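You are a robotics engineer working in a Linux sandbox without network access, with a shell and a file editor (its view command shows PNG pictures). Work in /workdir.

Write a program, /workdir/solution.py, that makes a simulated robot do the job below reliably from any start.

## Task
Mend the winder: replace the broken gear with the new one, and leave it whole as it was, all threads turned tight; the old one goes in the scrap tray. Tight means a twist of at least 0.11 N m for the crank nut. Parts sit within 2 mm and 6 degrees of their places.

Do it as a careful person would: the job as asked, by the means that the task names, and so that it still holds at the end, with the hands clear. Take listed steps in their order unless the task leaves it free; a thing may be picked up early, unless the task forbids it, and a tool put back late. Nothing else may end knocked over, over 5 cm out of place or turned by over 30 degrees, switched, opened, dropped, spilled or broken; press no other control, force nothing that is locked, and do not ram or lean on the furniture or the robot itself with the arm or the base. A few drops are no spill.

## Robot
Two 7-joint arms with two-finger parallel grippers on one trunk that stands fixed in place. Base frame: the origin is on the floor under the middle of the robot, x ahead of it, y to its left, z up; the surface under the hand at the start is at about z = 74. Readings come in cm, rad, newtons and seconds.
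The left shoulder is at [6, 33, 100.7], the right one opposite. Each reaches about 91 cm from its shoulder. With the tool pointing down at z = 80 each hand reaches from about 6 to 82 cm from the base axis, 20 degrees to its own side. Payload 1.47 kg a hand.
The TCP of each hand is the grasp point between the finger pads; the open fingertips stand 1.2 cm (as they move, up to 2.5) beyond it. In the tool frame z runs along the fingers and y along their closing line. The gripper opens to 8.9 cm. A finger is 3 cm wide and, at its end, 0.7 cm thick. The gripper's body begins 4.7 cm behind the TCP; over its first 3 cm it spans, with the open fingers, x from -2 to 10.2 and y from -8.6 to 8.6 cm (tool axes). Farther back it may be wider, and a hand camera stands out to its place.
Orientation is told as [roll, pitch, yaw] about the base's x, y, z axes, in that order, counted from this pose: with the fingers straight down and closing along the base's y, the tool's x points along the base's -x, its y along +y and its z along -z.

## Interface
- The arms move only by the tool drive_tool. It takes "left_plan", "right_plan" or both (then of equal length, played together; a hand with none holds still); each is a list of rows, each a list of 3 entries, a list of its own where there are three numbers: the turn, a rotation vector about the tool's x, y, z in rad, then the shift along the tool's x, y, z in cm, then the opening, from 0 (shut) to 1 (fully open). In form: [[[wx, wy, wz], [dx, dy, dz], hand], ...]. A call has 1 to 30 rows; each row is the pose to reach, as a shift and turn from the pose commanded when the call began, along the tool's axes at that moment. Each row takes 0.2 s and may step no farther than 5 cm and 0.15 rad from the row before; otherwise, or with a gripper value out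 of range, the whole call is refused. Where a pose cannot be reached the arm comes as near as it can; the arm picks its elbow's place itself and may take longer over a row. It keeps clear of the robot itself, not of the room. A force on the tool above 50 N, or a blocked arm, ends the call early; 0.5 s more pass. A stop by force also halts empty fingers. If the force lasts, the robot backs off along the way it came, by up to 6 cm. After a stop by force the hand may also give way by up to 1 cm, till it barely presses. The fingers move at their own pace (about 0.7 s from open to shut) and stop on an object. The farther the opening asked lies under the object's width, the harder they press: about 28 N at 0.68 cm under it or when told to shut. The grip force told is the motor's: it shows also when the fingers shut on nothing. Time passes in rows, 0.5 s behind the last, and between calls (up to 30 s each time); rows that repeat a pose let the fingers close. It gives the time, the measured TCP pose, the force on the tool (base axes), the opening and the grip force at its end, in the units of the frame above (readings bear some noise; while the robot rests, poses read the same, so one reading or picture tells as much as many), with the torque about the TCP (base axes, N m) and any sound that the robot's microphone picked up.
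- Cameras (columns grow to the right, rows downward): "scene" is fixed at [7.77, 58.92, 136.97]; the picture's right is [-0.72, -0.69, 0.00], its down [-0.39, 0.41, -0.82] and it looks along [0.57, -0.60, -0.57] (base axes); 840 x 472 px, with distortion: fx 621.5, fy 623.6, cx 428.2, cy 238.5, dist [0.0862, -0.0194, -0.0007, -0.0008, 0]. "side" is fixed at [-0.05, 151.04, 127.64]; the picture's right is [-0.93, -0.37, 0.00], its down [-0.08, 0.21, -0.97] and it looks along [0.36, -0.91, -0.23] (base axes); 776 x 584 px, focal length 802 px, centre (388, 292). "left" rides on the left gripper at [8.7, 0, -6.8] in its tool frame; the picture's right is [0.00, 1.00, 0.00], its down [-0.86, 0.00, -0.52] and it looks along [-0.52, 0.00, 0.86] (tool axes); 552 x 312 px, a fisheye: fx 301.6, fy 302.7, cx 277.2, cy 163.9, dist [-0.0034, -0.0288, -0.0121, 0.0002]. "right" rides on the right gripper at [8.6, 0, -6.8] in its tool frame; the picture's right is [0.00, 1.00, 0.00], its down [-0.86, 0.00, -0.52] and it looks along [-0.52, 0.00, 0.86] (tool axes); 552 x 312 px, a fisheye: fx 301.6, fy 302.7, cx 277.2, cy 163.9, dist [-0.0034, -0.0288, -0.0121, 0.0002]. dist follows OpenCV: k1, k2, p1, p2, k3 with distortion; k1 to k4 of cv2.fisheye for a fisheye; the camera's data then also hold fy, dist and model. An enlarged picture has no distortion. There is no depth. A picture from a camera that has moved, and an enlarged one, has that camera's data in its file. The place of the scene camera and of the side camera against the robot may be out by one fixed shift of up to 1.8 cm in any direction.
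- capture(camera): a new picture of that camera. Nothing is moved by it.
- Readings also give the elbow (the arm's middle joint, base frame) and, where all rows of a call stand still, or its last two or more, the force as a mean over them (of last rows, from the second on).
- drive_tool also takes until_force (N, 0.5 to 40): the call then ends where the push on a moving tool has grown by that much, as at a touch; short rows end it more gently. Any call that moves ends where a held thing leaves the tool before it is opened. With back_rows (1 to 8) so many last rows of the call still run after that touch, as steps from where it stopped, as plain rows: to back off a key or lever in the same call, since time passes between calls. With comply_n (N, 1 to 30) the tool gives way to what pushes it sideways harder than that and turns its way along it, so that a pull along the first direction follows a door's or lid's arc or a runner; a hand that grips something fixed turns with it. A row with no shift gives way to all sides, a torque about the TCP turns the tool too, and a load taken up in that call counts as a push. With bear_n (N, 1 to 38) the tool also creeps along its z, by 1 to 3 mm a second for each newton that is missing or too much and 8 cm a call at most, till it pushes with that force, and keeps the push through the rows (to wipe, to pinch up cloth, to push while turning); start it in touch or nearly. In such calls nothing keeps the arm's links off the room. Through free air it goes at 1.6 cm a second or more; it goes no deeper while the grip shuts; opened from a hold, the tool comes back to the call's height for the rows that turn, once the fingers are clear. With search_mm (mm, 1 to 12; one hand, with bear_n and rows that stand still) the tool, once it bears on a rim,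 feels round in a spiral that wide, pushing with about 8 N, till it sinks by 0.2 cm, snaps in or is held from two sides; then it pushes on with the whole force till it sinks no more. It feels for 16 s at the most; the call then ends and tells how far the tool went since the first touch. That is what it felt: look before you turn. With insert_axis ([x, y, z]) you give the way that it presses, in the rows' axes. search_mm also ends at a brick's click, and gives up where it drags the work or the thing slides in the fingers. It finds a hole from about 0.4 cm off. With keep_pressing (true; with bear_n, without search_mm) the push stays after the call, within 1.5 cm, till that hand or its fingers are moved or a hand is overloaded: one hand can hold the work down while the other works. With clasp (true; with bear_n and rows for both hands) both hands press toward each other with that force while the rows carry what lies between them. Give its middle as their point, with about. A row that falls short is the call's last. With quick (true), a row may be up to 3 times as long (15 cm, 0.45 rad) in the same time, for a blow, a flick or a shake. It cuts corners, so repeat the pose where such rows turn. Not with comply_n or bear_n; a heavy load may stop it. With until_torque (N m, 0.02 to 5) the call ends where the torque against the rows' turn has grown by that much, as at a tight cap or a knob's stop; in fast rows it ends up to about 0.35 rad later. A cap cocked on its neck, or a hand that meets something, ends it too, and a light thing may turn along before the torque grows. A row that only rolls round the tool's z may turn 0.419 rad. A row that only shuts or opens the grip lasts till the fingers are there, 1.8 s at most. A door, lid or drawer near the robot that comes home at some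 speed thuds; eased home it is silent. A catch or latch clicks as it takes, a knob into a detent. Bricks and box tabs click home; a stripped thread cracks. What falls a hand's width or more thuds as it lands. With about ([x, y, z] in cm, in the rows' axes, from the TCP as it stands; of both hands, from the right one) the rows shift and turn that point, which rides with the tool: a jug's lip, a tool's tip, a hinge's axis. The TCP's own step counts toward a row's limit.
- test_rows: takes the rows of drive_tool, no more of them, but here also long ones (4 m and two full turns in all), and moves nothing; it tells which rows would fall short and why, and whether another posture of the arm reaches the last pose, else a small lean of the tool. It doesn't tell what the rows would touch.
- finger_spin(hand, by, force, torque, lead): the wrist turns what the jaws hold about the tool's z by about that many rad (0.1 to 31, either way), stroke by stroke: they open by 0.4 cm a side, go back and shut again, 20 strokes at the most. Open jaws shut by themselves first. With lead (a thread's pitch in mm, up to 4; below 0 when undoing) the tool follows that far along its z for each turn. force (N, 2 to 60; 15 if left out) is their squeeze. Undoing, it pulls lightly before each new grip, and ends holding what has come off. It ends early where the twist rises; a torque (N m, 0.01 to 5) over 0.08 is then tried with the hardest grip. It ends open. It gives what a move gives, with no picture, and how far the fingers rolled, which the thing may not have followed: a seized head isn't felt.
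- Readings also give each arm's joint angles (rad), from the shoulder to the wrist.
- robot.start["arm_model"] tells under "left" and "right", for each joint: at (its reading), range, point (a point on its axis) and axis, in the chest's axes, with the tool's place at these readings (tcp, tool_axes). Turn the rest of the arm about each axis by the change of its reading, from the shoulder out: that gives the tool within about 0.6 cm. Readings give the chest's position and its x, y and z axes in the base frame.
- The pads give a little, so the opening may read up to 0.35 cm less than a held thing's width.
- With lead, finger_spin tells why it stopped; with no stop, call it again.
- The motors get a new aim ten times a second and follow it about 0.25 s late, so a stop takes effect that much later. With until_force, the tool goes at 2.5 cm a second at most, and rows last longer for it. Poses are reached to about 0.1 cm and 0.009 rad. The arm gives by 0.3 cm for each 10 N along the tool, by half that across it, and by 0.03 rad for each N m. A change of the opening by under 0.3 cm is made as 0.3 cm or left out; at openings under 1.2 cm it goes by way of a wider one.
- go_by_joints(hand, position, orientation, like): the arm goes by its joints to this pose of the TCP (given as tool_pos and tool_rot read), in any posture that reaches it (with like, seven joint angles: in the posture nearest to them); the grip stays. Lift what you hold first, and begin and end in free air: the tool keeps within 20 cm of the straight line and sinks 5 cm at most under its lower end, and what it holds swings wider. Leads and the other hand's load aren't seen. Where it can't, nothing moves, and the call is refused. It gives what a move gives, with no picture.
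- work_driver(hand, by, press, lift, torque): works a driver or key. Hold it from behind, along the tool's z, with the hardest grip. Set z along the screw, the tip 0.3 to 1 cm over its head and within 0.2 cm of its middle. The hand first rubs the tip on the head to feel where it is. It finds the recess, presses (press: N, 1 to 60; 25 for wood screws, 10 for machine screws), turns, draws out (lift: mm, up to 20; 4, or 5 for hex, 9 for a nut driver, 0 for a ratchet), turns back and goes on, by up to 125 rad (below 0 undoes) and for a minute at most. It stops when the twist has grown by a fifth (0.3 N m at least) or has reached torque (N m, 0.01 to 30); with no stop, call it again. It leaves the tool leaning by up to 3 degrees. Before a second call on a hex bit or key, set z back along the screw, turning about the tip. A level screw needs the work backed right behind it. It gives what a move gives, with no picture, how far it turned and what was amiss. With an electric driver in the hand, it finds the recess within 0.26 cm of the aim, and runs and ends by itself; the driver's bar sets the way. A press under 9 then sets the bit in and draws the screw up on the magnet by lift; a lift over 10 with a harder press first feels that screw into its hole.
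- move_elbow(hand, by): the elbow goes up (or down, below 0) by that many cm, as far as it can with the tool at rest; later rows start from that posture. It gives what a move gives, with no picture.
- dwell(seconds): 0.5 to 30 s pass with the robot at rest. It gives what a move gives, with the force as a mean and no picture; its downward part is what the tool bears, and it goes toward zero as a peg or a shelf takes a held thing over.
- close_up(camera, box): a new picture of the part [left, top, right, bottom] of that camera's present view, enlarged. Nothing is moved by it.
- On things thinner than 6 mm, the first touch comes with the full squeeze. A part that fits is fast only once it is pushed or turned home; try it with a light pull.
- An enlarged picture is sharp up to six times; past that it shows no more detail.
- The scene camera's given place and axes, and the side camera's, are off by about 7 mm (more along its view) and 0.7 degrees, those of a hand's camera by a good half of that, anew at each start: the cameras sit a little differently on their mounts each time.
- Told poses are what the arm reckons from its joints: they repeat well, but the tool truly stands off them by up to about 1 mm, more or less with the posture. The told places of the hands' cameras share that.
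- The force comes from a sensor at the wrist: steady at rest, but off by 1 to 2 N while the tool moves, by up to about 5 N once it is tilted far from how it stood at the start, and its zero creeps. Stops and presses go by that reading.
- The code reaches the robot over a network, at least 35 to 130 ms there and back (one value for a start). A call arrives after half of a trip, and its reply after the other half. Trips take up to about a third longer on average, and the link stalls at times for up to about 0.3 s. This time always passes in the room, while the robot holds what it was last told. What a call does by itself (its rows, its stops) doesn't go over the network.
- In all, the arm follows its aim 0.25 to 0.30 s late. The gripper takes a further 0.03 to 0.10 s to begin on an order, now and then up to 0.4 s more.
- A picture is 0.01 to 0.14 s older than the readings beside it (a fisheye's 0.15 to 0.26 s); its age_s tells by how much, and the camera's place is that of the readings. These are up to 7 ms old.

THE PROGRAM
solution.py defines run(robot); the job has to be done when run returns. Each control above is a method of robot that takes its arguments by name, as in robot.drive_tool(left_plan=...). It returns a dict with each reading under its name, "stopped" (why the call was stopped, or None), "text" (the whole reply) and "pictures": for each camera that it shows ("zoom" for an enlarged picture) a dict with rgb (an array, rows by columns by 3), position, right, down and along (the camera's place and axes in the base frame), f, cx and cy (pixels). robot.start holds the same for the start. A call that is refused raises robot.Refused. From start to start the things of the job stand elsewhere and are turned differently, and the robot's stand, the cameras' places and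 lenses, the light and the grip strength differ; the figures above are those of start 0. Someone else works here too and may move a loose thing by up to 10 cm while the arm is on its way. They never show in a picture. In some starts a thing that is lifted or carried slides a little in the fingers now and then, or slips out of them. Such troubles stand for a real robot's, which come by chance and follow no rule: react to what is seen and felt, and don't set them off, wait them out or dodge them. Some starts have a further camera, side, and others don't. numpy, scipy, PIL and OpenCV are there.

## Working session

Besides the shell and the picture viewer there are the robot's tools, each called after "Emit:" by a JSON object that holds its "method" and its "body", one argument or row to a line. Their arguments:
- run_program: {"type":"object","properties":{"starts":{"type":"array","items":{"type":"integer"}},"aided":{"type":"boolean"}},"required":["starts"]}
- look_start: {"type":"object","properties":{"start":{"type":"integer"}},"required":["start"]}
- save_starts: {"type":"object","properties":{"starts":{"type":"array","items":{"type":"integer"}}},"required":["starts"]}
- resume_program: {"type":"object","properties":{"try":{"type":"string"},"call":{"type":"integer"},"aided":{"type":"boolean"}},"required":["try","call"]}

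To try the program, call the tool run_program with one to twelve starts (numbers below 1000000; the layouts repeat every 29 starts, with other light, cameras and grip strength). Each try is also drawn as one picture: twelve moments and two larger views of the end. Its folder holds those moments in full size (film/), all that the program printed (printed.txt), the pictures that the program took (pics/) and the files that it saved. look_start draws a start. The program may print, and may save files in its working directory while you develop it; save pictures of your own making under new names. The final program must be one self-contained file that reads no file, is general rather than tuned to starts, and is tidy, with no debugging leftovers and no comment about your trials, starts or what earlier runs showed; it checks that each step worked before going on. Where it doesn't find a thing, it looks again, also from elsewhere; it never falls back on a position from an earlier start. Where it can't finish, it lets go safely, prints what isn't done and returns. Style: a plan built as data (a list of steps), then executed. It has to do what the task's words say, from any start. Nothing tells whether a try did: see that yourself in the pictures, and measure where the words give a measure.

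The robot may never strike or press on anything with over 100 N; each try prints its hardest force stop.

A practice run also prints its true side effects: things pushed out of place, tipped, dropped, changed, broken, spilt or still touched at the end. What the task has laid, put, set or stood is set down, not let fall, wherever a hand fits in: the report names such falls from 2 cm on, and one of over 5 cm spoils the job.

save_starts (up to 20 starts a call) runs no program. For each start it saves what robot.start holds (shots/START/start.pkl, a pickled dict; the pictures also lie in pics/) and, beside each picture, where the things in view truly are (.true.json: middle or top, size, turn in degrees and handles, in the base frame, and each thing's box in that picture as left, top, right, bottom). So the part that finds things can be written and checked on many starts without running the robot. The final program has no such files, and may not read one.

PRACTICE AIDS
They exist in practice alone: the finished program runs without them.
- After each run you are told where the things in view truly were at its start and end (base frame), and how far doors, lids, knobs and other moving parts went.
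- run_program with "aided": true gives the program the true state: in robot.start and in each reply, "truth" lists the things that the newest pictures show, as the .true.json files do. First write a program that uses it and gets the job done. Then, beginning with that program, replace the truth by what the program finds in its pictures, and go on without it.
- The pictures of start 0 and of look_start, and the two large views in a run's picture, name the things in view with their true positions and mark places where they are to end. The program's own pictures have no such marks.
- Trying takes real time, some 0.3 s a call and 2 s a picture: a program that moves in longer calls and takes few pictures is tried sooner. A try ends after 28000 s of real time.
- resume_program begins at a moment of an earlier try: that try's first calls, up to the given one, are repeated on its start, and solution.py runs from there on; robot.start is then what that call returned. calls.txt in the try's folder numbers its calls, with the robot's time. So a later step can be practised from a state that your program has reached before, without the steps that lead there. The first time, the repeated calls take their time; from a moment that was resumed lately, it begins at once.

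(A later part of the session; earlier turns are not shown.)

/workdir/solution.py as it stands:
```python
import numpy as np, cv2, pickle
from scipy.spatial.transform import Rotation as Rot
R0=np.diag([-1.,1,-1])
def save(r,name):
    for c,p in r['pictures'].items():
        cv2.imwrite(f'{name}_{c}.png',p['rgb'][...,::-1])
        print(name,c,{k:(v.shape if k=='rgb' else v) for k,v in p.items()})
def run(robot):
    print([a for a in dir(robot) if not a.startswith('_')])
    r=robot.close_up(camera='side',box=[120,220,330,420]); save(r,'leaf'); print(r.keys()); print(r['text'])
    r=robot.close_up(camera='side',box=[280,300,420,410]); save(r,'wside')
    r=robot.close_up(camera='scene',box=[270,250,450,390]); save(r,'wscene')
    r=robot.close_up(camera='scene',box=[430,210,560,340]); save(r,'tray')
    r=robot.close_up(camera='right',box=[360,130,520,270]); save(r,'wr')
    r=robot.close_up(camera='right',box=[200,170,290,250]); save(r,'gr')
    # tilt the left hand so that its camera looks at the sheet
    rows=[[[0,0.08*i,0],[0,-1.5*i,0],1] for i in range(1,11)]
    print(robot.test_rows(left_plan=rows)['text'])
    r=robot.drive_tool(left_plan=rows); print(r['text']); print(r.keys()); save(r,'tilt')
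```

View /workdir/runs/003_start0/leaf_zoom.png

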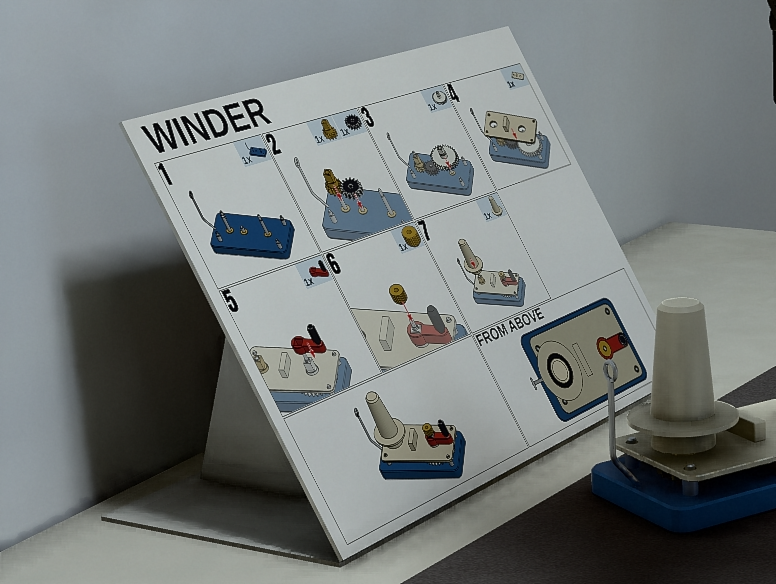

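View /workdir/runs/003_start0/wside_zoom.png

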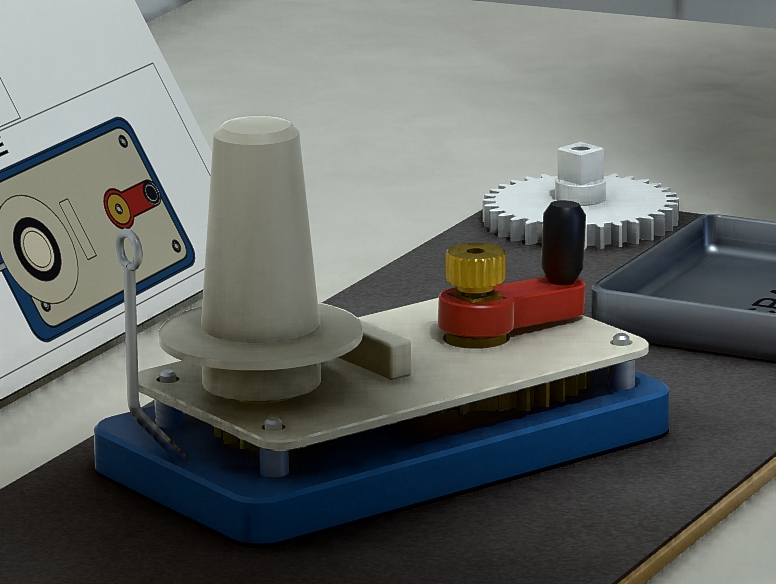

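View /workdir/runs/003_start0/wscene_zoom.png

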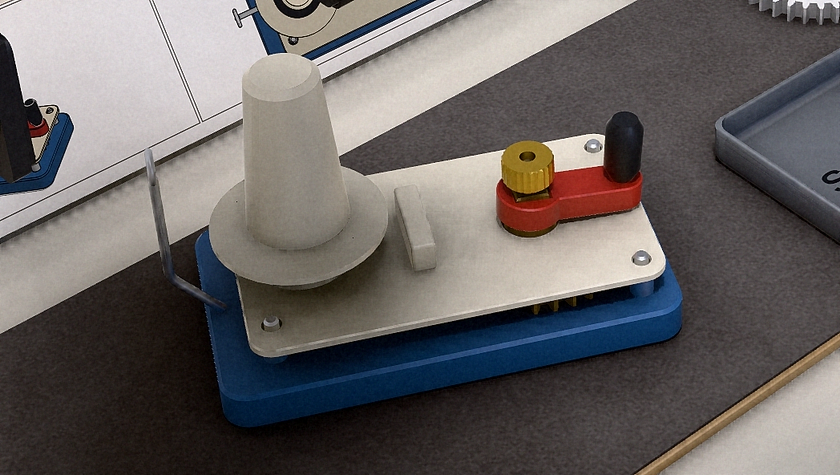

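View /workdir/runs/003_start0/tray_zoom.png

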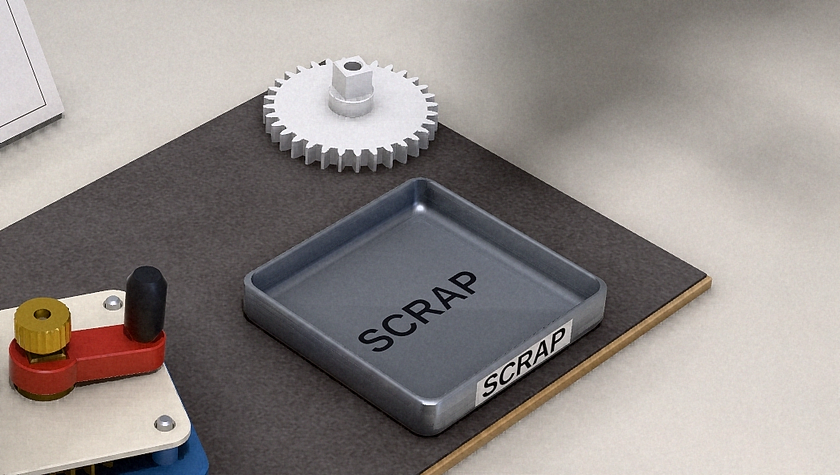

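View /workdir/runs/003_start0/wr_zoom.png

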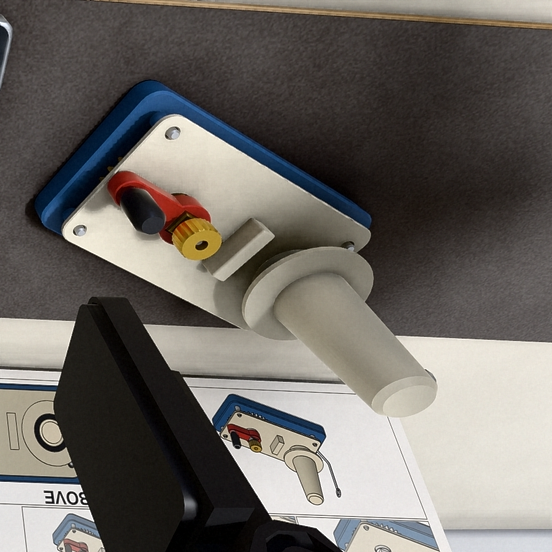

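View /workdir/runs/003_start0/gr_zoom.png

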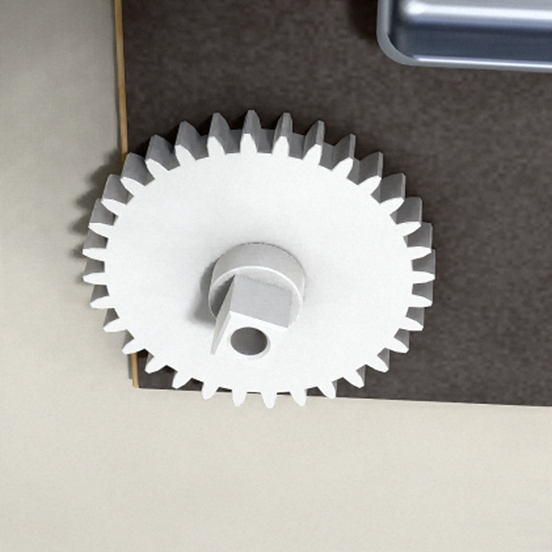

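```bash
cd /workdir; cat > dev/lib0.py <<'EOF'
import numpy as np, cv2, pickle, math
from scipy.spatial.transform import Rotation as Rot
R0=np.diag([-1.,1,-1])
def ori(yaw=0,pitch=0,roll=0):
    return Rot.from_euler('xyz',[roll,pitch,yaw]).as_matrix()@R0
class Rig:
    def __init__(s,robot):
        s.r=robot; s.last=dict(robot.start); s.grip={h:min(1,s.last[h+'_opening']/8.88) for h in('left','right')}
        s.truth={}; s.note(robot.start); s.n=0
    def note(s,r):
        if 'left_tool_pos' in r: s.last=r
        for t in r.get('truth',[]) or []:
            if 'centre' in t: s.truth[t['name']]=t
        return r
    def pose(s,h):
        return np.array(s.last[h+'_tool_pos']),Rot.from_euler('xyz',s.last[h+'_tool_rot']).as_matrix()@R0
    def show(s,h,tag=''):
        r=s.last
        print(tag,'t',r['t'],h,r[h+'_tool_pos'],r[h+'_tool_rot'],'F',r[h+'_ft_force'],'T',r[h+'_torque'],'o',r[h+'_opening'],'g',r[h+'_grasp_force'],'stop:',r['stopped'])
    def extra(s):
        for l in s.last['text'].split('\n'):
            if not l.startswith(('left_','right_','chest','t:')): print('    |',l)
    def move(s,h,p=None,R=None,grip=None,step=4.0,rstep=0.12,hold=0,tag='',**kw):
        p0,Q=s.pose(h)
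        p=p0 if p is None else np.array(p,float); R=Q if R is None else R
        if grip is not None: s.grip[h]=grip/8.88
        d=Q.T@(p-p0); w=Rot.from_matrix(Q.T@R).as_rotvec()
        n=max(1,math.ceil(np.linalg.norm(d)/step),math.ceil(np.linalg.norm(w)/rstep))
        if n+hold>30:
            s.move(h,(p+p0)/2,Q@Rot.from_rotvec(w/2).as_matrix(),grip,step,rstep,**kw)
            return s.move(h,p,R,grip,step,rstep,hold,tag,**kw)
        rows=[[list(w*i/n),list(d*i/n),float(min(1,s.grip[h]))] for i in list(range(1,n+1))+[n]*hold]
        r=s.note(s.r.drive_tool(**{h+'_plan':rows},**kw)); s.show(h,tag); s.extra()
        return r
    def hand(s,h,w,tag='grip'):
        s.grip[h]=min(1,w/8.88)
        r=s.note(s.r.drive_tool(**{h+'_plan':[[[0,0,0],[0,0,0],s.grip[h]]]})); s.show(h,tag); s.extra(); return r
    def snap(s,cam,name,box=None):
        r=s.note(s.r.capture(camera=cam) if box is None else s.r.close_up(camera=cam,box=[int(b) for b in box]))
        p=list(r['pictures'].values())[0]
        cv2.imwrite(name+'.png',p['rgb'][...,::-1])
        pickle.dump(dict(pic=p,last={k:v for k,v in s.last.items() if k!='pictures'},truth=r.get('truth'),cam=cam),open(name+'.pkl','wb'))
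        return p
    def look(s,h,target,dist,yaw=0,pitch=0):
        R=ori(yaw,pitch); cam=np.array(target)-R@np.array([-0.518,0,0.855])*dist
        return s.move(h,cam-R@np.array([8.65,0,-6.8]),R,tag='look')
    def tr(s,*names):
        for n in names or s.truth:
            t=s.truth.get(n)
            if t: print('   T',n,t['centre'],t['yaw'],t['tilt'],t['foot_top_z'])
EOF
cat > dev/e1.py <<'EOF'
def run(robot):
    g=Rig(robot); g.tr()
    g.move('right',[45,-25,102])
    g.move('left',[62,22,108],ori(0,-0.5)); g.snap('left','leaf0')
    g.move('left',[66,22,103],ori(0,-0.35)); g.snap('left','leaf1')
    g.snap('left','leaf2',[60,0,276,160]);g.snap('left','leaf3',[276,0,492,160]);g.snap('left','leaf4',[60,150,276,312]);g.snap('left','leaf5',[276,150,492,312])
    g.move('left',[55,18,103],ori(0,0))
    g.look('left',[59,16,79],26,0,0.5); g.snap('left','top0'); g.snap('left','top1',[160,50,400,280])
    g.tr()
EOF
cat dev/lib0.py dev/e1.py > solution.py
```

```text
(no output)
```

Emit:
{"method": "run_program", "body": {
  "starts": [0],
  "aided": true
}}

```text
start 0: the program ran to its end; ended at 8 s after 13 calls; force stops 0; side effects: none; picture: runs/004_start0/film.png
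truly, at the start (base frame, cm): winder base middle [60.4, 18.5, 80.1], turned -119.0 degrees; new gear middle [64.1, -11.7, 76.4], turned -112.0 degrees; gear guard middle [59.8, 17.5, 78.8], turned -119.0 degrees; winder crank middle [57.0, 12.6, 80.7], turned -119.0 degrees; winding cone middle [62.6, 22.5, 83.3], turned -119.0 degrees; crank nut middle [57.9, 14.2, 80.9], turned -119.0 degrees; broken gear middle [57.9, 14.2, 78.3], turned -119.0 degrees; scrap tray top [52.2, -2.5, 75.2], turned -4.0 degrees; scrap tray middle [52.2, -2.5, 75.8], turned -94.0 degrees; winder parts board middle [58.9, 18.3, 74.4], turned -94.0 degrees
truly, at the end (base frame, cm): winder base middle [60.4, 18.5, 80.1], turned -119.0 degrees; new gear middle [64.1, -11.7, 76.4], turned -112.0 degrees; gear guard middle [59.8, 17.5, 78.8], turned -119.0 degrees; winder crank middle [57.0, 12.6, 80.7], turned -119.0 degrees; winding cone middle [62.6, 22.5, 83.3], turned -119.0 degrees; crank nut middle [57.9, 14.2, 80.9], turned -119.0 degrees; broken gear middle [57.9, 14.2, 78.3], turned -119.0 degrees; scrap tray top [52.2, -2.5, 75.2], turned -4.0 degrees; winder parts board middle [58.9, 18.3, 74.4], turned -94.0 degrees; winder leaflet middle [86.0, 17.3, 87.3], turned -94.0 degrees; scrap tray middle [52.2, -2.5, 75.8], turned -94.0 degrees
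   T winder base [60.4, 18.5, 80.1] -119.0 0 [74.8, 85.4]
   T new gear [64.1, -11.7, 76.4] -112.0 0 [74.8, 78.1]
   T gear guard [59.8, 17.5, 78.8] -119.0 0 [77.9, 79.7]
   T winder crank [57.0, 12.6, 80.7] -119.0 4 [78.4, 83.0]
   T winding cone [62.6, 22.5, 83.3] -119.0 0 [78.6, 88.1]
   T crank nut [57.9, 14.2, 80.9] -119.0 0 [80.2, 81.6]
   T broken gear [57.9, 14.2, 78.3] -119.0 0 [76.7, 80.0]
   T scrap tray [52.2, -2.5, 75.8] -94.0 0 [74.8, 76.8]
   T winder parts board [58.9, 18.3, 74.4] -94.0 0 [74.0, 74.8]
 t 1.6 right [44.99, -24.99, 101.98] [0.002, -0.002, 0.002] F [0.0, 0.0, 0.1] T [0.01, 0.0, 0.0] o 8.88 g 0.0 stop: None
    | right joints allow a turn about the tool's z of: [6.109, -0.175]
 t 3.4 left [62.04, 22.03, 107.96] [0.004, -0.496, 0.0] F [0.5, 1.2, -0.4] T [-0.16, 0.0, -0.09] o 8.88 g 0.0 stop: None
    | left joints allow a turn about the tool's z of: [6.283, -0.349]
 t 4.5 left [66.01, 21.92, 103.05] [0.002, -0.351, -0.002] F [0.1, 0.3, 0.3] T [-0.05, 0.01, -0.03] o 8.88 g 0.1 stop: None
    | left joints allow a turn about the tool's z of: [6.283, -0.349]
 t 6.1 left [55.0, 18.11, 103.01] [-0.001, -0.009, 0.002] F [0.4, 0.6, 0.0] T [-0.07, 0.09, -0.01] o 8.88 g 0.1 stop: None
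    | left joints allow a turn about the tool's z of: [6.283, -0.349]
look t 7.7 left [60.85, 16.31, 96.04] [0.002, 0.422, -0.007] F [0.3, 0.0, 0.0] T [0.02, 0.06, 0.01] o 8.88 g 0.0 stop: None
    | left hand out of reach, approached as far as the arm can: row 5 (row 5: joint 7 at its end (1 is at the shoulder); short by 1.8 cm and 0.087 rad)
    | left joints allow a turn about the tool's z of: [6.283, 0.0]
   T winder base [60.4, 18.5, 80.1] -119.0 0 [74.8, 85.4]
   T new gear [64.1, -11.7, 76.4] -112.0 0 [74.8, 78.1]
   T gear guard [59.8, 17.5, 78.8] -119.0 0 [77.9, 79.7]
   T winder crank [57.0, 12.6, 80.7] -119.0 4 [78.4, 83.0]
   T winding cone [62.6, 22.5, 83.3] -119.0 0 [78.6, 88.1]
   T crank nut [57.9, 14.2, 80.9] -119.0 0 [80.2, 81.6]
   T broken gear [57.9, 14.2, 78.3] -119.0 0 [76.7, 80.0]
   T scrap tray [52.2, -2.5, 75.8] -94.0 0 [74.8, 76.8]
   T winder parts board [58.9, 18.3, 74.4] -94.0 0 [74.0, 74.8]
   T winder leaflet [86.0, 17.3, 87.3] -94.0 0 [74.0, 100.5]
```

View /workdir/runs/004_start0/leaf0.png

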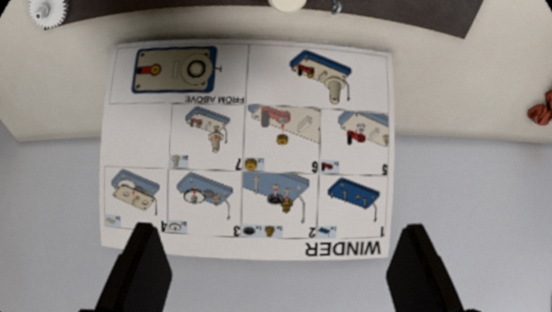

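View /workdir/runs/004_start0/top0.png

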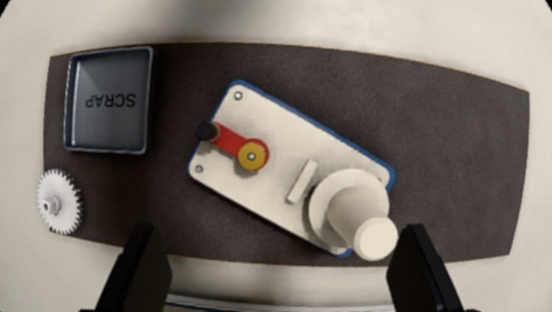

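View /workdir/runs/004_start0/top1.png

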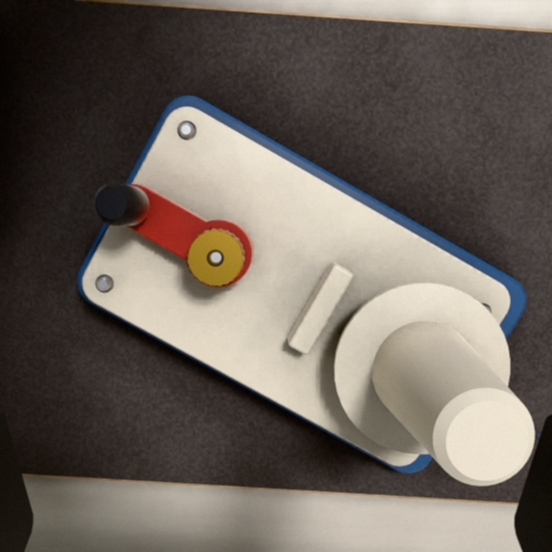

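```bash
cd /workdir/runs/004_start0; python3 -c "
import cv2,numpy as np
I=[cv2.resize(cv2.imread(f'leaf{i}.png'),(552,552))[::-1,::-1] for i in (5,4,3,2)]
cv2.imwrite('/tmp/a.png',np.vstack([np.hstack(I[:2]),np.hstack(I[2:])]))"
```

```text
(no output)
```

View /tmp/a.png

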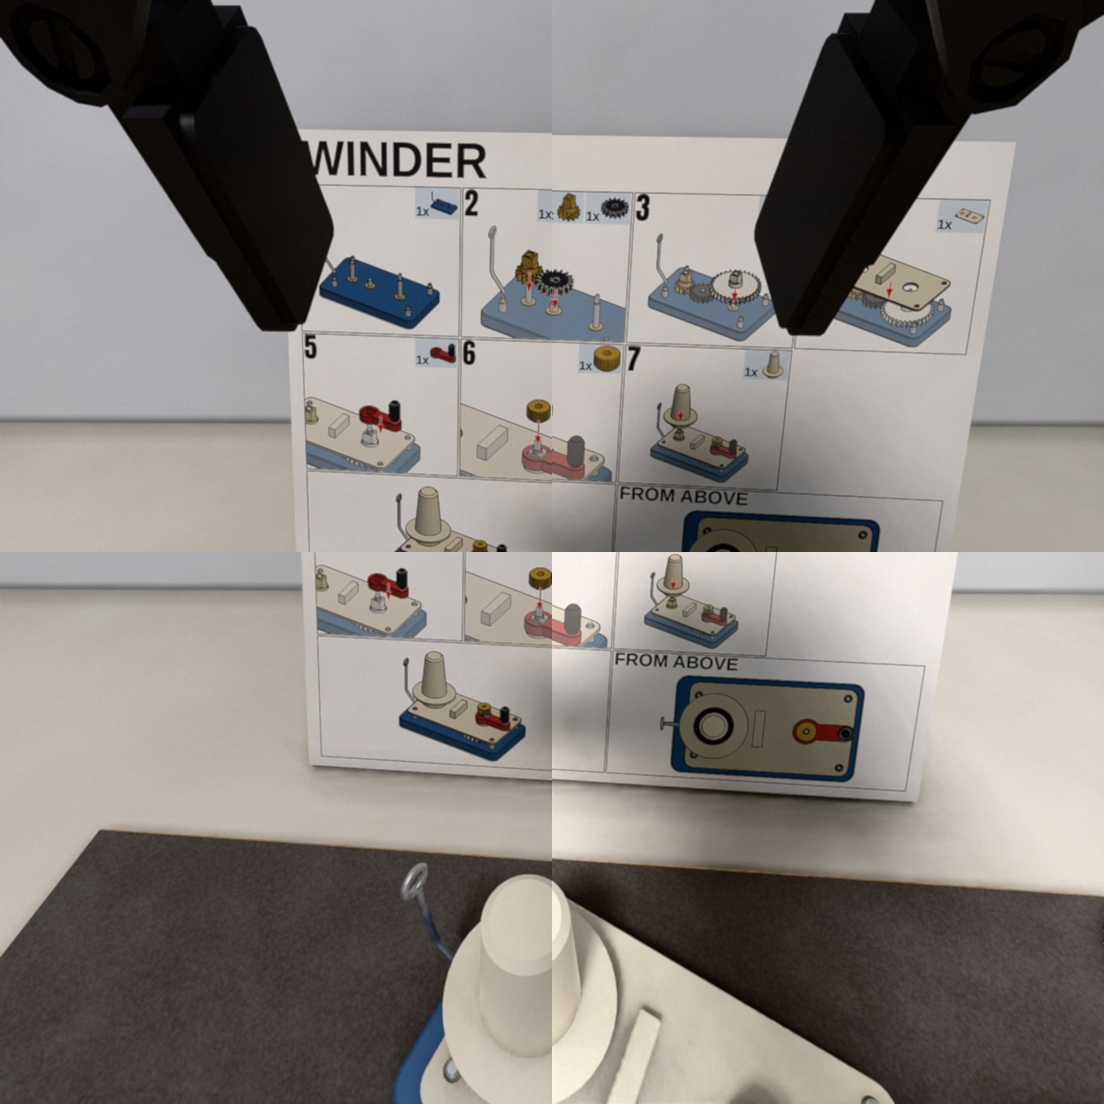

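```bash
cd /workdir; cat > dev/e2.py <<'EOF'
def run(robot):
    g=Rig(robot); T=dict(g.truth)
    psi=math.radians(T['winder base']['yaw']); ex=np.array([math.cos(psi),math.sin(psi),0]); ey=np.array([-ex[1],ex[0],0])
    g.move('right',[40,-30,102])
    L='left'
    R=ori(-math.pi/2)
    g.move(L,[58,40,95],R)
    for w in (8.88,6,4,2.2,1.2,0):
        g.move(L,[58,40,79],R,grip=w,hold=3)
        g.snap(L,f'fing{w}')
        g.move(L,[58,40,75],R,step=0.2,until_force=3,tag=f'touch {w}')
        g.move(L,None,R,hold=2,tag='after')
    g.move(L,[58,40,95],R,grip=6)
    c=np.array(T['winding cone']['centre']); R=ori(psi)
    g.move(L,[c[0],c[1],95],R); g.snap(L,'cone0')
    g.move(L,[c[0],c[1],86.5],R,hold=1); g.snap(L,'cone1')
    g.hand(L,2.6); g.snap(L,'cone2')
    for z in (86.8,87.3,88,89,91):
        g.move(L,[c[0],c[1],z],R,hold=2,step=0.3,tag='lift')
    g.snap(L,'cone3'); g.snap('side','cone3s',[280,270,420,410]); g.tr()
    g.move(L,[c[0],c[1],97],R);g.snap(L,'cone4')
    g.move(L,[64,44,97],R); g.move(L,[64,44,84],R)
    g.move(L,[64,44,81],R,step=0.2,until_force=3,tag='touch');g.snap(L,'cone5')
    g.hand(L,6); g.move(L,[64,44,95],R); g.snap(L,'cone6'); g.tr()
    R=ori(psi-math.pi/2)
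    g.move(L,[c[0],c[1],95],R)
    g.move(L,[c[0],c[1],87],R);g.snap(L,'pin0'); g.snap(L,'pin1',[216,110,336,230]); g.snap('side','pin2',[280,300,420,410])
    g.tr()
EOF
cat dev/lib0.py dev/e2.py > solution.py
```

```text
(no output)
```

Emit:
{"method": "run_program", "body": {
  "starts": [0],
  "aided": true
}}

```text
start 0: the program ran to its end; ended at 70 s after 54 calls; force stops 0; side effects: none; picture: runs/005_start0/film.png
truly, at the start (base frame, cm): winder base middle [60.4, 18.5, 80.1], turned -119.0 degrees; new gear middle [64.1, -11.7, 76.4], turned -112.0 degrees; gear guard middle [59.8, 17.5, 78.8], turned -119.0 degrees; winder crank middle [57.0, 12.6, 80.7], turned -119.0 degrees; winding cone middle [62.6, 22.5, 83.3], turned -119.0 degrees; crank nut middle [57.9, 14.2, 80.9], turned -119.0 degrees; broken gear middle [57.9, 14.2, 78.3], turned -119.0 degrees; scrap tray top [52.2, -2.5, 75.2], turned -4.0 degrees; scrap tray middle [52.2, -2.5, 75.8], turned -94.0 degrees; winder parts board middle [58.9, 18.3, 74.4], turned -94.0 degrees
truly, at the end (base frame, cm): winder base middle [60.4, 18.5, 80.1], turned -119.0 degrees; new gear middle [64.1, -11.7, 76.4], turned -112.0 degrees; spindle pinion middle [62.6, 22.6, 78.3], turned -119.0 degrees; gear guard middle [59.8, 17.5, 78.8], turned -119.0 degrees; winder crank middle [57.0, 12.6, 80.7], turned -119.0 degrees; winding cone middle [64.0, 44.2, 79.5], turned -121.0 degrees; crank nut middle [57.9, 14.2, 80.9], turned -119.0 degrees; broken gear middle [57.9, 14.2, 78.3], turned -119.0 degrees; scrap tray top [52.2, -2.5, 75.2], turned -4.0 degrees; winder parts board middle [58.9, 18.3, 74.4], turned -94.0 degrees; winder leaflet middle [86.0,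 17.3, 87.3], turned -94.0 degrees; scrap tray middle [52.2, -2.5, 75.8], turned -94.0 degrees
 allow a turn about the tool's z of: [4.538, -2.094]
    | stopped in row 9 (left hand): the force on the tool changed by as much as was asked; the commanded pose now lies on the row's line, as far along as the tool got
grip t 64.0 left [64.01, 44.06, 82.76] [-0.005, 0.002, -2.077] F [0.0, 0.3, 0.0] T [-0.05, 0.0, 0.01] o 5.96 g 0.0 stop: None
    | left joints allow a turn about the tool's z of: [4.538, -2.094]
 t 65.4 left [63.9, 44.04, 94.99] [0.004, -0.002, -2.077] F [0.3, 0.4, -0.5] T [-0.05, 0.04, 0.0] o 5.96 g 0.1 stop: None
    | left joints allow a turn about the tool's z of: [4.538, -2.094]
   T winder base [60.4, 18.5, 80.1] -119.0 0 [74.8, 85.4]
   T new gear [64.1, -11.7, 76.4] -112.0 0 [74.8, 78.1]
   T gear guard [59.8, 17.5, 78.8] -119.0 0 [77.9, 79.7]
   T winder crank [57.0, 12.6, 80.7] -119.0 4 [78.4, 82.9]
   T winding cone [64.0, 44.2, 79.5] -121.0 0 [74.8, 84.3]
   T crank nut [57.9, 14.2, 80.9] -119.0 0 [80.2, 81.6]
   T broken gear [57.9, 14.2, 78.3] -119.0 0 [76.7, 80.0]
   T scrap tray [52.2, -2.5, 75.8] -94.0 0 [74.8, 76.8]
   T winder parts board [58.9, 18.3, 74.4] -94.0 0 [74.0, 74.8]
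   T lavender soap [57.0, 70.0, 75.0] -95.0 0 [74.0, 76.0]
   T winder leaflet [86.0, 17.3, 87.3] -94.0 0 [74.0, 100.5]
   T cedar ring [58.0, 78.0, 74.8] 90.0 0 [74.0, 75.7]
   T spindle pinion [62.6, 22.6, 78.3] -119.0 0 [76.7, 80.0]
 t 68.9 left [62.68, 22.55, 94.97] [0.0, 0.0, 2.637] F [0.0, 0.6, 0.0] T [-0.09, 0.01, 0.0] o 5.96 g 0.0 stop: None
    | left joints allow a turn about the tool's z of: [3.316, -3.316]
 t 70.0 left [62.53, 22.47, 87.05] [0.001, 0.0, 2.638] F [0.4, 0.1, 0.0] T [-0.02, 0.07, 0.0] o 5.96 g 0.1 stop: None
    | left joints allow a turn about the tool's z of: [3.316, -3.316]
   T winder base [60.4, 18.5, 80.1] -119.0 0 [74.8, 85.4]
   T new gear [64.1, -11.7, 76.4] -112.0 0 [74.8, 78.1]
   T gear guard [59.8, 17.5, 78.8] -119.0 0 [77.9, 79.7]
   T winder crank [57.0, 12.6, 80.7] -119.0 4 [78.4, 82.9]
   T winding cone [64.0, 44.2, 79.5] -121.0 0 [74.8, 84.3]
   T crank nut [57.9, 14.2, 80.9] -119.0 0 [80.2, 81.6]
   T broken gear [57.9, 14.2, 78.3] -119.0 0 [76.7, 80.0]
   T scrap tray [52.2, -2.5, 75.8] -94.0 0 [74.8, 76.8]
   T winder parts board [58.9, 18.3, 74.4] -94.0 0 [74.0, 74.8]
   T lavender soap [57.0, 70.0, 75.0] -95.0 0 [74.0, 76.0]
   T winder leaflet [86.0, 17.3, 87.3] -94.0 0 [74.0, 100.5]
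   T cedar ring [58.0, 78.0, 74.8] 90.0 0 [74.0, 75.7]
   T spindle pinion [62.6, 22.6, 78.3] -119.0 0 [76.7, 80.0]
```

```bash
cd /workdir; cat > dev/mont.py <<'EOF'
import sys,cv2,numpy as np,os
# usage: mont.py dir cols width names...
d=sys.argv[1]; cols=int(sys.argv[2]); W=int(sys.argv[3])
I=[]
for n in sys.argv[4:]:
    im=cv2.imread(os.path.join(d,n if n.endswith('.png') else n+'.png'))
    if im is None: print('missing',n); continue
    im=cv2.resize(im,(W,int(im.shape[0]*W/im.shape[1])),interpolation=cv2.INTER_AREA if W<im.shape[1] else cv2.INTER_CUBIC)
    cv2.putText(im,os.path.basename(n),(4,14),0,0.5,(0,255,255),1); I.append(im)
rows=[]
for i in range(0,len(I),cols):
    r=I[i:i+cols]; H=max(a.shape[0] for a in r)
    r=[np.pad(a,((0,H-a.shape[0]),(0,0),(0,0))) for a in r]
    r=np.hstack(r); rows.append(np.pad(r,((0,0),(0,cols*W-r.shape[1]),(0,0))))
cv2.imwrite('/tmp/a.png',np.vstack(rows))
EOF
grep -v -e "joints allow" -e "^   T" runs/005_start0/printed.txt | cut -c1-170; python3 dev/mont.py runs/005_start0 3 500 cone0 cone1 cone2 cone3 cone5 pin0 cone3s pin1 pin2
```

```text
 t 2.8 right [40.05, -29.94, 102.0] [-0.002, -0.002, 0.002] F [-0.1, 0.2, 0.1] T [-0.03, 0.0, 0.01] o 8.88 g 0.0 stop: None
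 t 6.2 left [58.04, 39.97, 95.01] [-0.005, 0.0, -1.571] F [0.0, 0.0, -0.2] T [-0.02, 0.0, 0.01] o 8.88 g 0.0 stop: None
 t 8.4 left [58.05, 40.04, 78.93] [0.005, 0.0, -1.569] F [0.1, 0.2, 0.0] T [-0.02, 0.03, 0.01] o 8.88 g 0.0 stop: None
touch 8.88 t 12.6 left [57.98, 40.02, 76.04] [0.003, 0.0, -1.571] F [0.0, 0.1, 0.8] T [-0.04, 0.07, 0.01] o 8.88 g 0.1 stop: stopped in row 18 (left hand): the force on t
    | stopped in row 18 (left hand): the force on the tool changed by as much as was asked; the commanded pose now lies on the row's line, as far along as the tool got
after t 13.8 left [58.0, 40.03, 76.05] [-0.007, 0.0, -1.569] F [0.2, 0.2, 0.3] T [0.0, 0.02, 0.02] o 8.88 g 0.0 stop: None
 t 15.2 left [58.0, 40.02, 78.98] [0.005, 0.0, -1.578] F [-0.1, 0.1, 0.0] T [-0.02, -0.01, -0.01] o 6.01 g 0.0 stop: None
touch 6 t 18.4 left [57.99, 40.05, 76.93] [0.003, 0.0, -1.571] F [0.2, 0.3, 0.5] T [-0.03, 0.03, 0.0] o 6.01 g 0.0 stop: stopped in row 13 (left hand): the force on the t
    | stopped in row 13 (left hand): the force on the tool changed by as much as was asked; the commanded pose now lies on the row's line, as far along as the tool got
after t 19.6 left [57.99, 40.05, 76.93] [0.005, 0.0, -1.571] F [0.2, 0.2, 0.3] T [-0.03, 0.04, 0.0] o 6.01 g 0.1 stop: None
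 t 21.0 left [58.0, 39.88, 78.95] [-0.007, 0.0, -1.571] F [0.2, 0.1, -0.2] T [-0.02, 0.04, 0.0] o 3.99 g 0.0 stop: None
touch 4 t 24.0 left [58.0, 39.96, 77.21] [-0.002, 0.0, -1.573] F [0.2, 0.1, 0.0] T [-0.06, 0.03, -0.01] o 3.99 g 0.4 stop: stopped in row 12 (left hand): the force on the
    | stopped in row 12 (left hand): the force on the tool changed by as much as was asked; the commanded pose now lies on the row's line, as far along as the tool got
after t 25.2 left [58.01, 39.96, 77.22] [-0.004, 0.0, -1.571] F [0.1, 0.3, -0.1] T [-0.04, 0.03, 0.01] o 3.99 g 0.0 stop: None
 t 26.6 left [57.96, 40.02, 78.99] [0.0, 0.002, -1.571] F [0.1, 0.2, -0.2] T [-0.03, 0.02, -0.01] o 2.21 g 0.1 stop: None
touch 2.2 t 29.2 left [58.03, 40.08, 77.32] [0.0, 0.002, -1.569] F [0.1, 0.5, 0.2] T [-0.06, 0.01, 0.01] o 2.21 g 0.1 stop: stopped in row 10 (left hand): the force on th
    | stopped in row 10 (left hand): the force on the tool changed by as much as was asked; the commanded pose now lies on the row's line, as far along as the tool got
after t 30.4 left [58.01, 40.07, 77.33] [0.005, -0.004, -1.571] F [0.0, 0.1, 0.0] T [-0.03, 0.03, 0.01] o 2.21 g 0.2 stop: None
 t 31.8 left [58.01, 39.93, 78.98] [-0.002, 0.002, -1.569] F [0.3, 0.1, -0.2] T [-0.03, 0.04, 0.0] o 1.2 g 0.0 stop: None
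touch 1.2 t 34.8 left [58.0, 40.04, 77.3] [-0.002, 0.002, -1.569] F [0.2, 0.3, 0.3] T [-0.04, 0.04, 0.0] o 1.2 g 0.0 stop: stopped in row 10 (left hand): the force on the
    | stopped in row 10 (left hand): the force on the tool changed by as much as was asked; the commanded pose now lies on the row's line, as far along as the tool got
after t 36.0 left [58.0, 40.03, 77.3] [-0.002, 0.002, -1.569] F [0.0, 0.4, 0.1] T [-0.06, 0.01, 0.01] o 1.2 g 0.1 stop: None
 t 37.4 left [58.01, 40.0, 79.01] [0.005, -0.003, -1.569] F [0.2, 0.2, -0.3] T [-0.03, 0.02, 0.01] o 0.0 g 22.8 stop: None
touch 0 t 40.4 left [58.02, 39.99, 77.21] [0.003, -0.003, -1.569] F [0.2, 0.3, 0.0] T [-0.06, 0.02, 0.0] o 0.0 g 22.5 stop: stopped in row 12 (left hand): the force on th
    | stopped in row 12 (left hand): the force on the tool changed by as much as was asked; the commanded pose now lies on the row's line, as far along as the tool got
after t 41.6 left [58.04, 39.99, 77.21] [-0.002, 0.001, -1.578] F [0.3, 0.4, -0.1] T [-0.07, 0.04, 0.0] o 0.0 g 23.1 stop: None
 t 43.2 left [57.83, 39.93, 95.05] [0.003, 0.003, -1.571] F [0.2, 0.3, -0.3] T [-0.04, 0.05, 0.0] o 6.01 g 0.1 stop: None
 t 44.8 left [62.8, 22.63, 94.93] [-0.005, -0.002, -2.07] F [0.6, 0.5, -0.4] T [-0.08, 0.07, 0.01] o 6.01 g 0.0 stop: None
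 t 46.2 left [62.56, 22.46, 86.55] [0.004, -0.002, -2.079] F [0.5, 0.3, -0.1] T [-0.05, 0.08, 0.0] o 6.01 g 0.0 stop: None
grip t 47.5 left [62.54, 22.41, 86.53] [0.005, -0.002, -2.079] F [0.7, 0.3, -0.2] T [-0.06, 0.05, 0.0] o 3.59 g 23.8 stop: None
lift t 48.8 left [62.61, 22.44, 86.81] [-0.004, 0.0, -2.079] F [0.1, 0.1, -0.6] T [-0.09, 0.05, 0.0] o 3.59 g 23.9 stop: None
lift t 50.2 left [62.64, 22.53, 87.33] [0.0, 0.0, -2.079] F [0.2, 0.0, -0.7] T [-0.08, 0.05, 0.0] o 3.59 g 23.9 stop: None
lift t 51.8 left [62.61, 22.54, 87.96] [-0.002, 0.0, -2.081] F [0.1, 0.4, -0.9] T [-0.07, 0.03, 0.0] o 3.59 g 24.3 stop: None
lift t 53.6 left [62.58, 22.46, 89.0] [-0.002, 0.0, -2.07] F [0.2, 0.2, -0.7] T [-0.03, 0.03, 0.0] o 3.59 g 24.7 stop: None
lift t 56.0 left [62.55, 22.5, 90.97] [0.003, -0.002, -2.075] F [0.2, 0.2, -0.6] T [-0.03, 0.04, 0.01] o 3.59 g 24.5 stop: None
 t 57.2 left [62.65, 22.56, 97.13] [0.001, 0.002, -2.082] F [0.0, 0.5, -0.6] T [-0.07, 0.01, 0.0] o 3.59 g 24.6 stop: None
 t 59.1 left [63.97, 43.91, 96.93] [0.005, 0.0, -2.077] F [0.2, -0.3, -0.8] T [0.01, 0.03, 0.0] o 3.59 g 24.5 stop: None
 t 60.5 left [63.92, 43.99, 84.04] [-0.005, 0.002, -2.077] F [0.2, 0.2, -0.3] T [-0.04, 0.03, 0.0] o 3.59 g 24.0 stop: None
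touch t 63.0 left [64.01, 44.06, 82.76] [-0.005, 0.002, -2.077] F [0.3, 0.5, 0.0] T [-0.06, -0.01, 0.01] o 3.59 g 24.2 stop: stopped in row 9 (left hand): the force on th
    | stopped in row 9 (left hand): the force on the tool changed by as much as was asked; the commanded pose now lies on the row's line, as far along as the tool got
grip t 64.0 left [64.01, 44.06, 82.76] [-0.005, 0.002, -2.077] F [0.0, 0.3, 0.0] T [-0.05, 0.0, 0.01] o 5.96 g 0.0 stop: None
 t 65.4 left [63.9, 44.04, 94.99] [0.004, -0.002, -2.077] F [0.3, 0.4, -0.5] T [-0.05, 0.04, 0.0] o 5.96 g 0.1 stop: None
 t 68.9 left [62.68, 22.55, 94.97] [0.0, 0.0, 2.637] F [0.0, 0.6, 0.0] T [-0.09, 0.01, 0.0] o 5.96 g 0.0 stop: None
 t 70.0 left [62.53, 22.47, 87.05] [0.001, 0.0, 2.638] F [0.4, 0.1, 0.0] T [-0.02, 0.07, 0.0] o 5.96 g 0.1 stop: None
```

View /tmp/a.png

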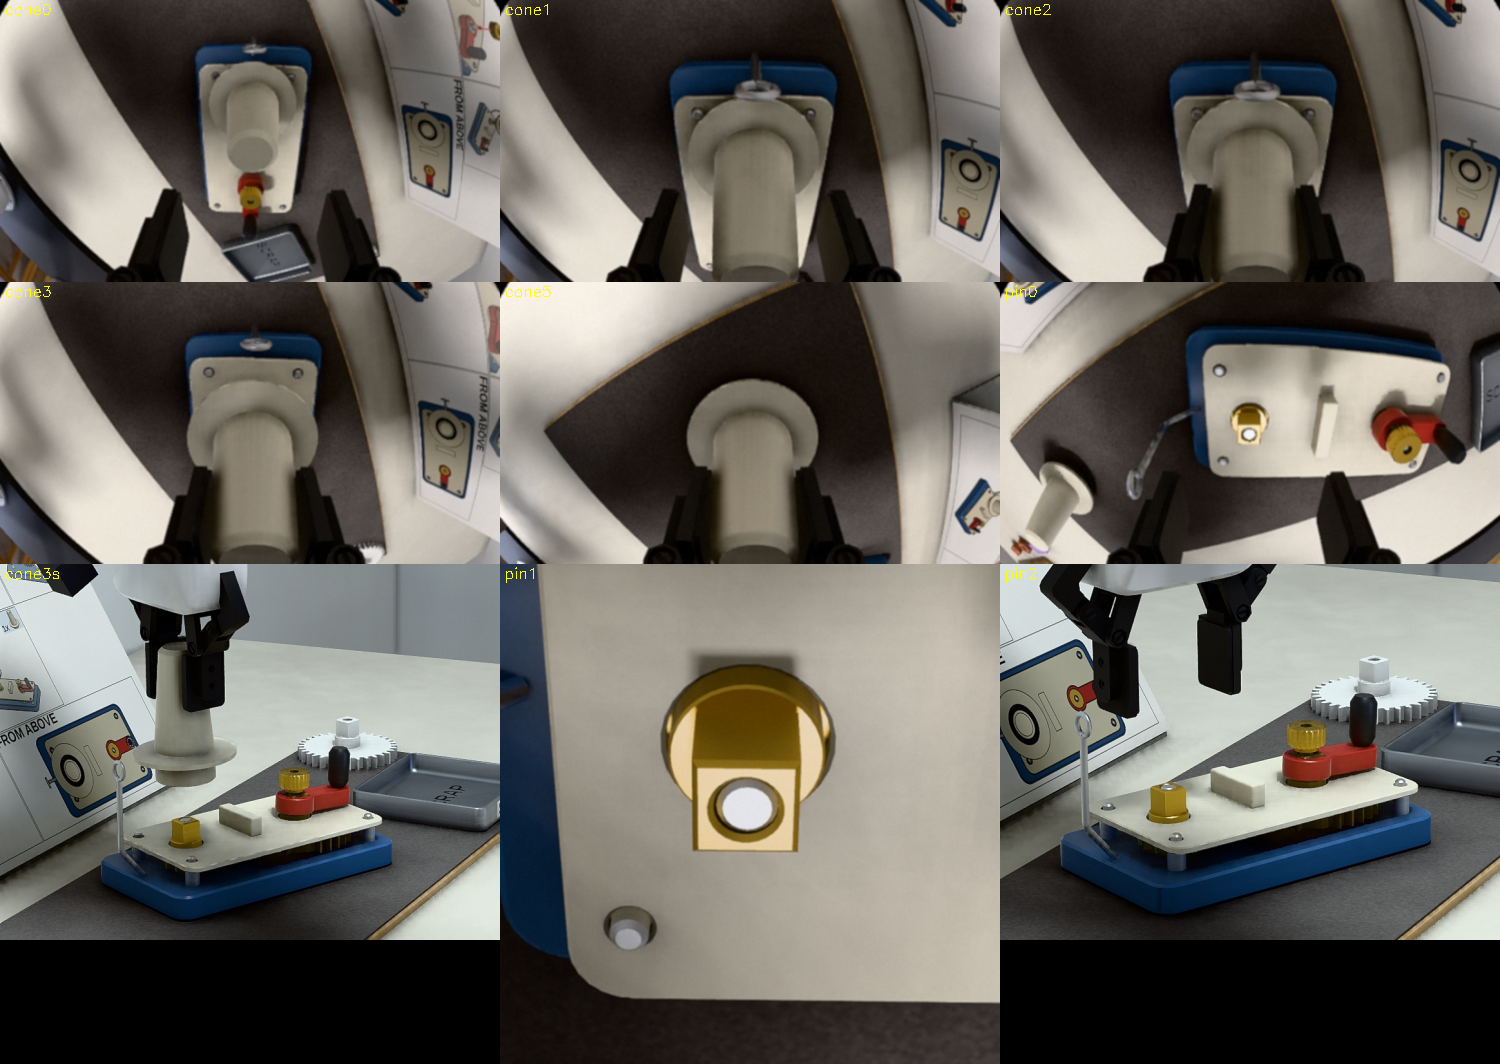

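```bash
cd /workdir; cat > dev/e3.py <<'EOF'
def run(robot):
    g=Rig(robot); T=dict(g.truth)
    psi=math.radians(T['winder base']['yaw']); ex=np.array([math.cos(psi),math.sin(psi),0]); ey=np.array([-ex[1],ex[0],0])
    g.move('right',[40,-30,102])
    L='left'
    c=np.array(T['winding cone']['centre']); R=ori(psi)
    g.move(L,[c[0],c[1],97],R,grip=6)
    g.move(L,[c[0],c[1],86.5],R,hold=1)
    g.hand(L,2.6)
    g.move(L,[c[0],c[1],97],R)
    g.move(L,[66,46,97],R); g.move(L,[66,46,84],R)
    g.move(L,[66,46,81],R,step=0.2,until_force=3,tag='touch')
    g.hand(L,6); g.move(L,[66,46,95],R)
    n=np.array(T['crank nut']['centre'])
    g.move(L,[n[0],n[1],95],R,grip=3.2)
    g.move(L,[n[0],n[1],86],R); g.snap(L,'n0')
    g.move(L,[n[0],n[1],82.95],R,step=1,hold=1); g.move(L,[n[0],n[1],82.95],R,hold=1); g.snap(L,'n1'); g.snap('side','n1s',[310,300,420,400])
    for i in range(4):
        r=g.note(robot.finger_spin(hand=L,by=-6.28,force=25,lead=-1.0)); g.show(L,'spin'); g.extra()
        g.snap(L,f'n2_{i}');g.snap('side',f'n2s_{i}',[310,300,420,400]); g.tr('crank nut','winder crank','winder base')
        if r['left_opening']<2.4: break
EOF
cat dev/lib0.py dev/e3.py > solution.py; cat > dev/log.sh <<'EOF'
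#!/bin/bash
d=$(ls -d /workdir/runs/* | tail -1); echo $d
grep -v -e "joints allow" $d/printed.txt | sed -e 's/stop: stopped.*/STOP/' -e 's/; the commanded pose now lies.*//' | cut -c1-${1:-400}
EOF
chmod +x dev/log.sh
```

```text
(no output)
```

Emit:
{"method": "run_program", "body": {
  "starts": [0],
  "aided": true
}}

```text
start 0: the program ran to its end; ended at 182 s after 29 calls; force stops 0; side effects: none; picture: runs/006_start0/film.png
truly, at the start (base frame, cm): winder base middle [60.4, 18.5, 80.1], turned -119.0 degrees; new gear middle [64.1, -11.7, 76.4], turned -112.0 degrees; gear guard middle [59.8, 17.5, 78.8], turned -119.0 degrees; winder crank middle [57.0, 12.6, 80.7], turned -119.0 degrees; winding cone middle [62.6, 22.5, 83.3], turned -119.0 degrees; crank nut middle [57.9, 14.2, 80.9], turned -119.0 degrees; broken gear middle [57.9, 14.2, 78.3], turned -119.0 degrees; scrap tray top [52.2, -2.5, 75.2], turned -4.0 degrees; scrap tray middle [52.2, -2.5, 75.8], turned -94.0 degrees; winder parts board middle [58.9, 18.3, 74.4], turned -94.0 degrees
truly, at the end (base frame, cm): winder base middle [60.3, 18.5, 80.1], turned -120.0 degrees; new gear middle [64.1, -11.7, 76.4], turned -112.0 degrees; spindle pinion middle [62.6, 22.5, 78.3], turned -120.0 degrees; gear guard middle [59.7, 17.5, 78.8], turned -120.0 degrees; winder crank middle [57.0, 12.6, 80.7], turned -120.0 degrees; winding cone middle [66.0, 46.1, 79.5], turned -121.0 degrees; crank nut middle [57.9, 14.2, 81.3], turned -156.0 degrees; broken gear middle [57.9, 14.2, 78.3], turned -120.0 degrees; scrap tray top [52.2, -2.5, 75.2], turned -4.0 degrees; winder parts board middle [58.9, 18.3, 74.4], turned -94.0 degrees; scrap tray middle [52.2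, -2.5, 75.8], turned -94.0 degrees; winder leaflet middle [86.0, 17.3, 87.3], turned -94.0 degrees
0.004, -2.079] F [0.2, 0.2, -0.1] T [-0.03, 0.02, 0.0] o 5.96 g 0.1 stop: None
    | left joints allow a turn about the tool's z of: [4.538, -2.618]
 t 22.1 left [65.97, 46.03, 94.98] [0.004, -0.002, -2.08] F [0.1, 0.6, -0.4] T [-0.07, 0.02, 0.0] o 5.96 g 0.1 stop: None
    | left joints allow a turn about the tool's z of: [4.363, -2.094]
 t 25.3 left [57.98, 14.24, 95.01] [0.004, -0.004, -2.075] F [0.2, 0.3, -0.2] T [-0.05, 0.04, 0.0] o 3.15 g 0.1 stop: None
    | left joints allow a turn about the tool's z of: [5.061, -1.396]
 t 26.5 left [57.92, 14.15, 85.98] [-0.004, 0.0, -2.077] F [0.2, 0.3, -0.1] T [-0.05, 0.02, 0.01] o 3.15 g 0.0 stop: None
    | left joints allow a turn about the tool's z of: [5.061, -1.396]
 t 29.0 left [57.88, 14.15, 83.0] [-0.002, 0.002, -2.075] F [-0.2, 0.3, 0.0] T [-0.05, -0.01, 0.01] o 3.15 g 0.1 stop: None
    | left joints allow a turn about the tool's z of: [5.061, -1.396]
 t 30.0 left [57.89, 14.29, 82.98] [-0.002, 0.002, -2.075] F [0.0, 0.1, -0.1] T [-0.02, 0.01, 0.01] o 3.15 g 0.0 stop: None
    | left joints allow a turn about the tool's z of: [5.061, -1.396]
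spin t 75.3 left [57.89, 14.21, 83.15] [-0.004, 0.0, -3.119] F [0.1, 0.2, -0.1] T [-0.02, 0.03, 0.01] o 3.36 g 0.1 stop: None
    | fingers rolled: -6.283
    | strokes: 5
   T crank nut [57.9, 14.2, 81.0] -156.0 0 [80.3, 81.7]
   T winder crank [57.0, 12.6, 80.7] -120.0 4 [78.4, 82.9]
   T winder base [60.3, 18.5, 80.1] -120.0 0 [74.8, 85.4]
spin t 110.6 left [57.93, 14.22, 83.27] [-0.009, -0.002, -3.119] F [0.2, 0.3, -0.7] T [-0.04, 0.03, 0.0] o 3.15 g 0.0 stop: None
    | fingers rolled: -6.283
    | strokes: 4
   T crank nut [57.9, 14.2, 81.1] -156.0 0 [80.4, 81.8]
   T winder crank [57.0, 12.6, 80.7] -120.0 4 [78.4, 82.9]
   T winder base [60.3, 18.5, 80.1] -120.0 0 [74.8, 85.4]
spin t 146.3 left [57.93, 14.18, 83.37] [-0.012, -0.002, -3.116] F [0.4, 0.2, -0.3] T [-0.03, 0.07, 0.0] o 3.15 g 0.0 stop: None
    | fingers rolled: -6.283
    | strokes: 4
   T crank nut [57.9, 14.2, 81.2] -156.0 0 [80.5, 81.9]
   T winder crank [57.0, 12.6, 80.7] -120.0 4 [78.4, 82.9]
   T winder base [60.3, 18.5, 80.1] -120.0 0 [74.8, 85.4]
spin t 182.0 left [57.96, 14.2, 83.5] [-0.018, 0.0, -3.112] F [0.2, 0.1, -0.3] T [-0.02, 0.04, -0.01] o 3.15 g 0.0 stop: None
    | fingers rolled: -6.283
    | strokes: 4
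   T crank nut [57.9, 14.2, 81.3] -156.0 0 [80.6, 82.0]
   T winder crank [57.0, 12.6, 80.7] -120.0 4 [78.4, 82.9]
   T winder base [60.3, 18.5, 80.1] -120.0 0 [74.8, 85.4]
```

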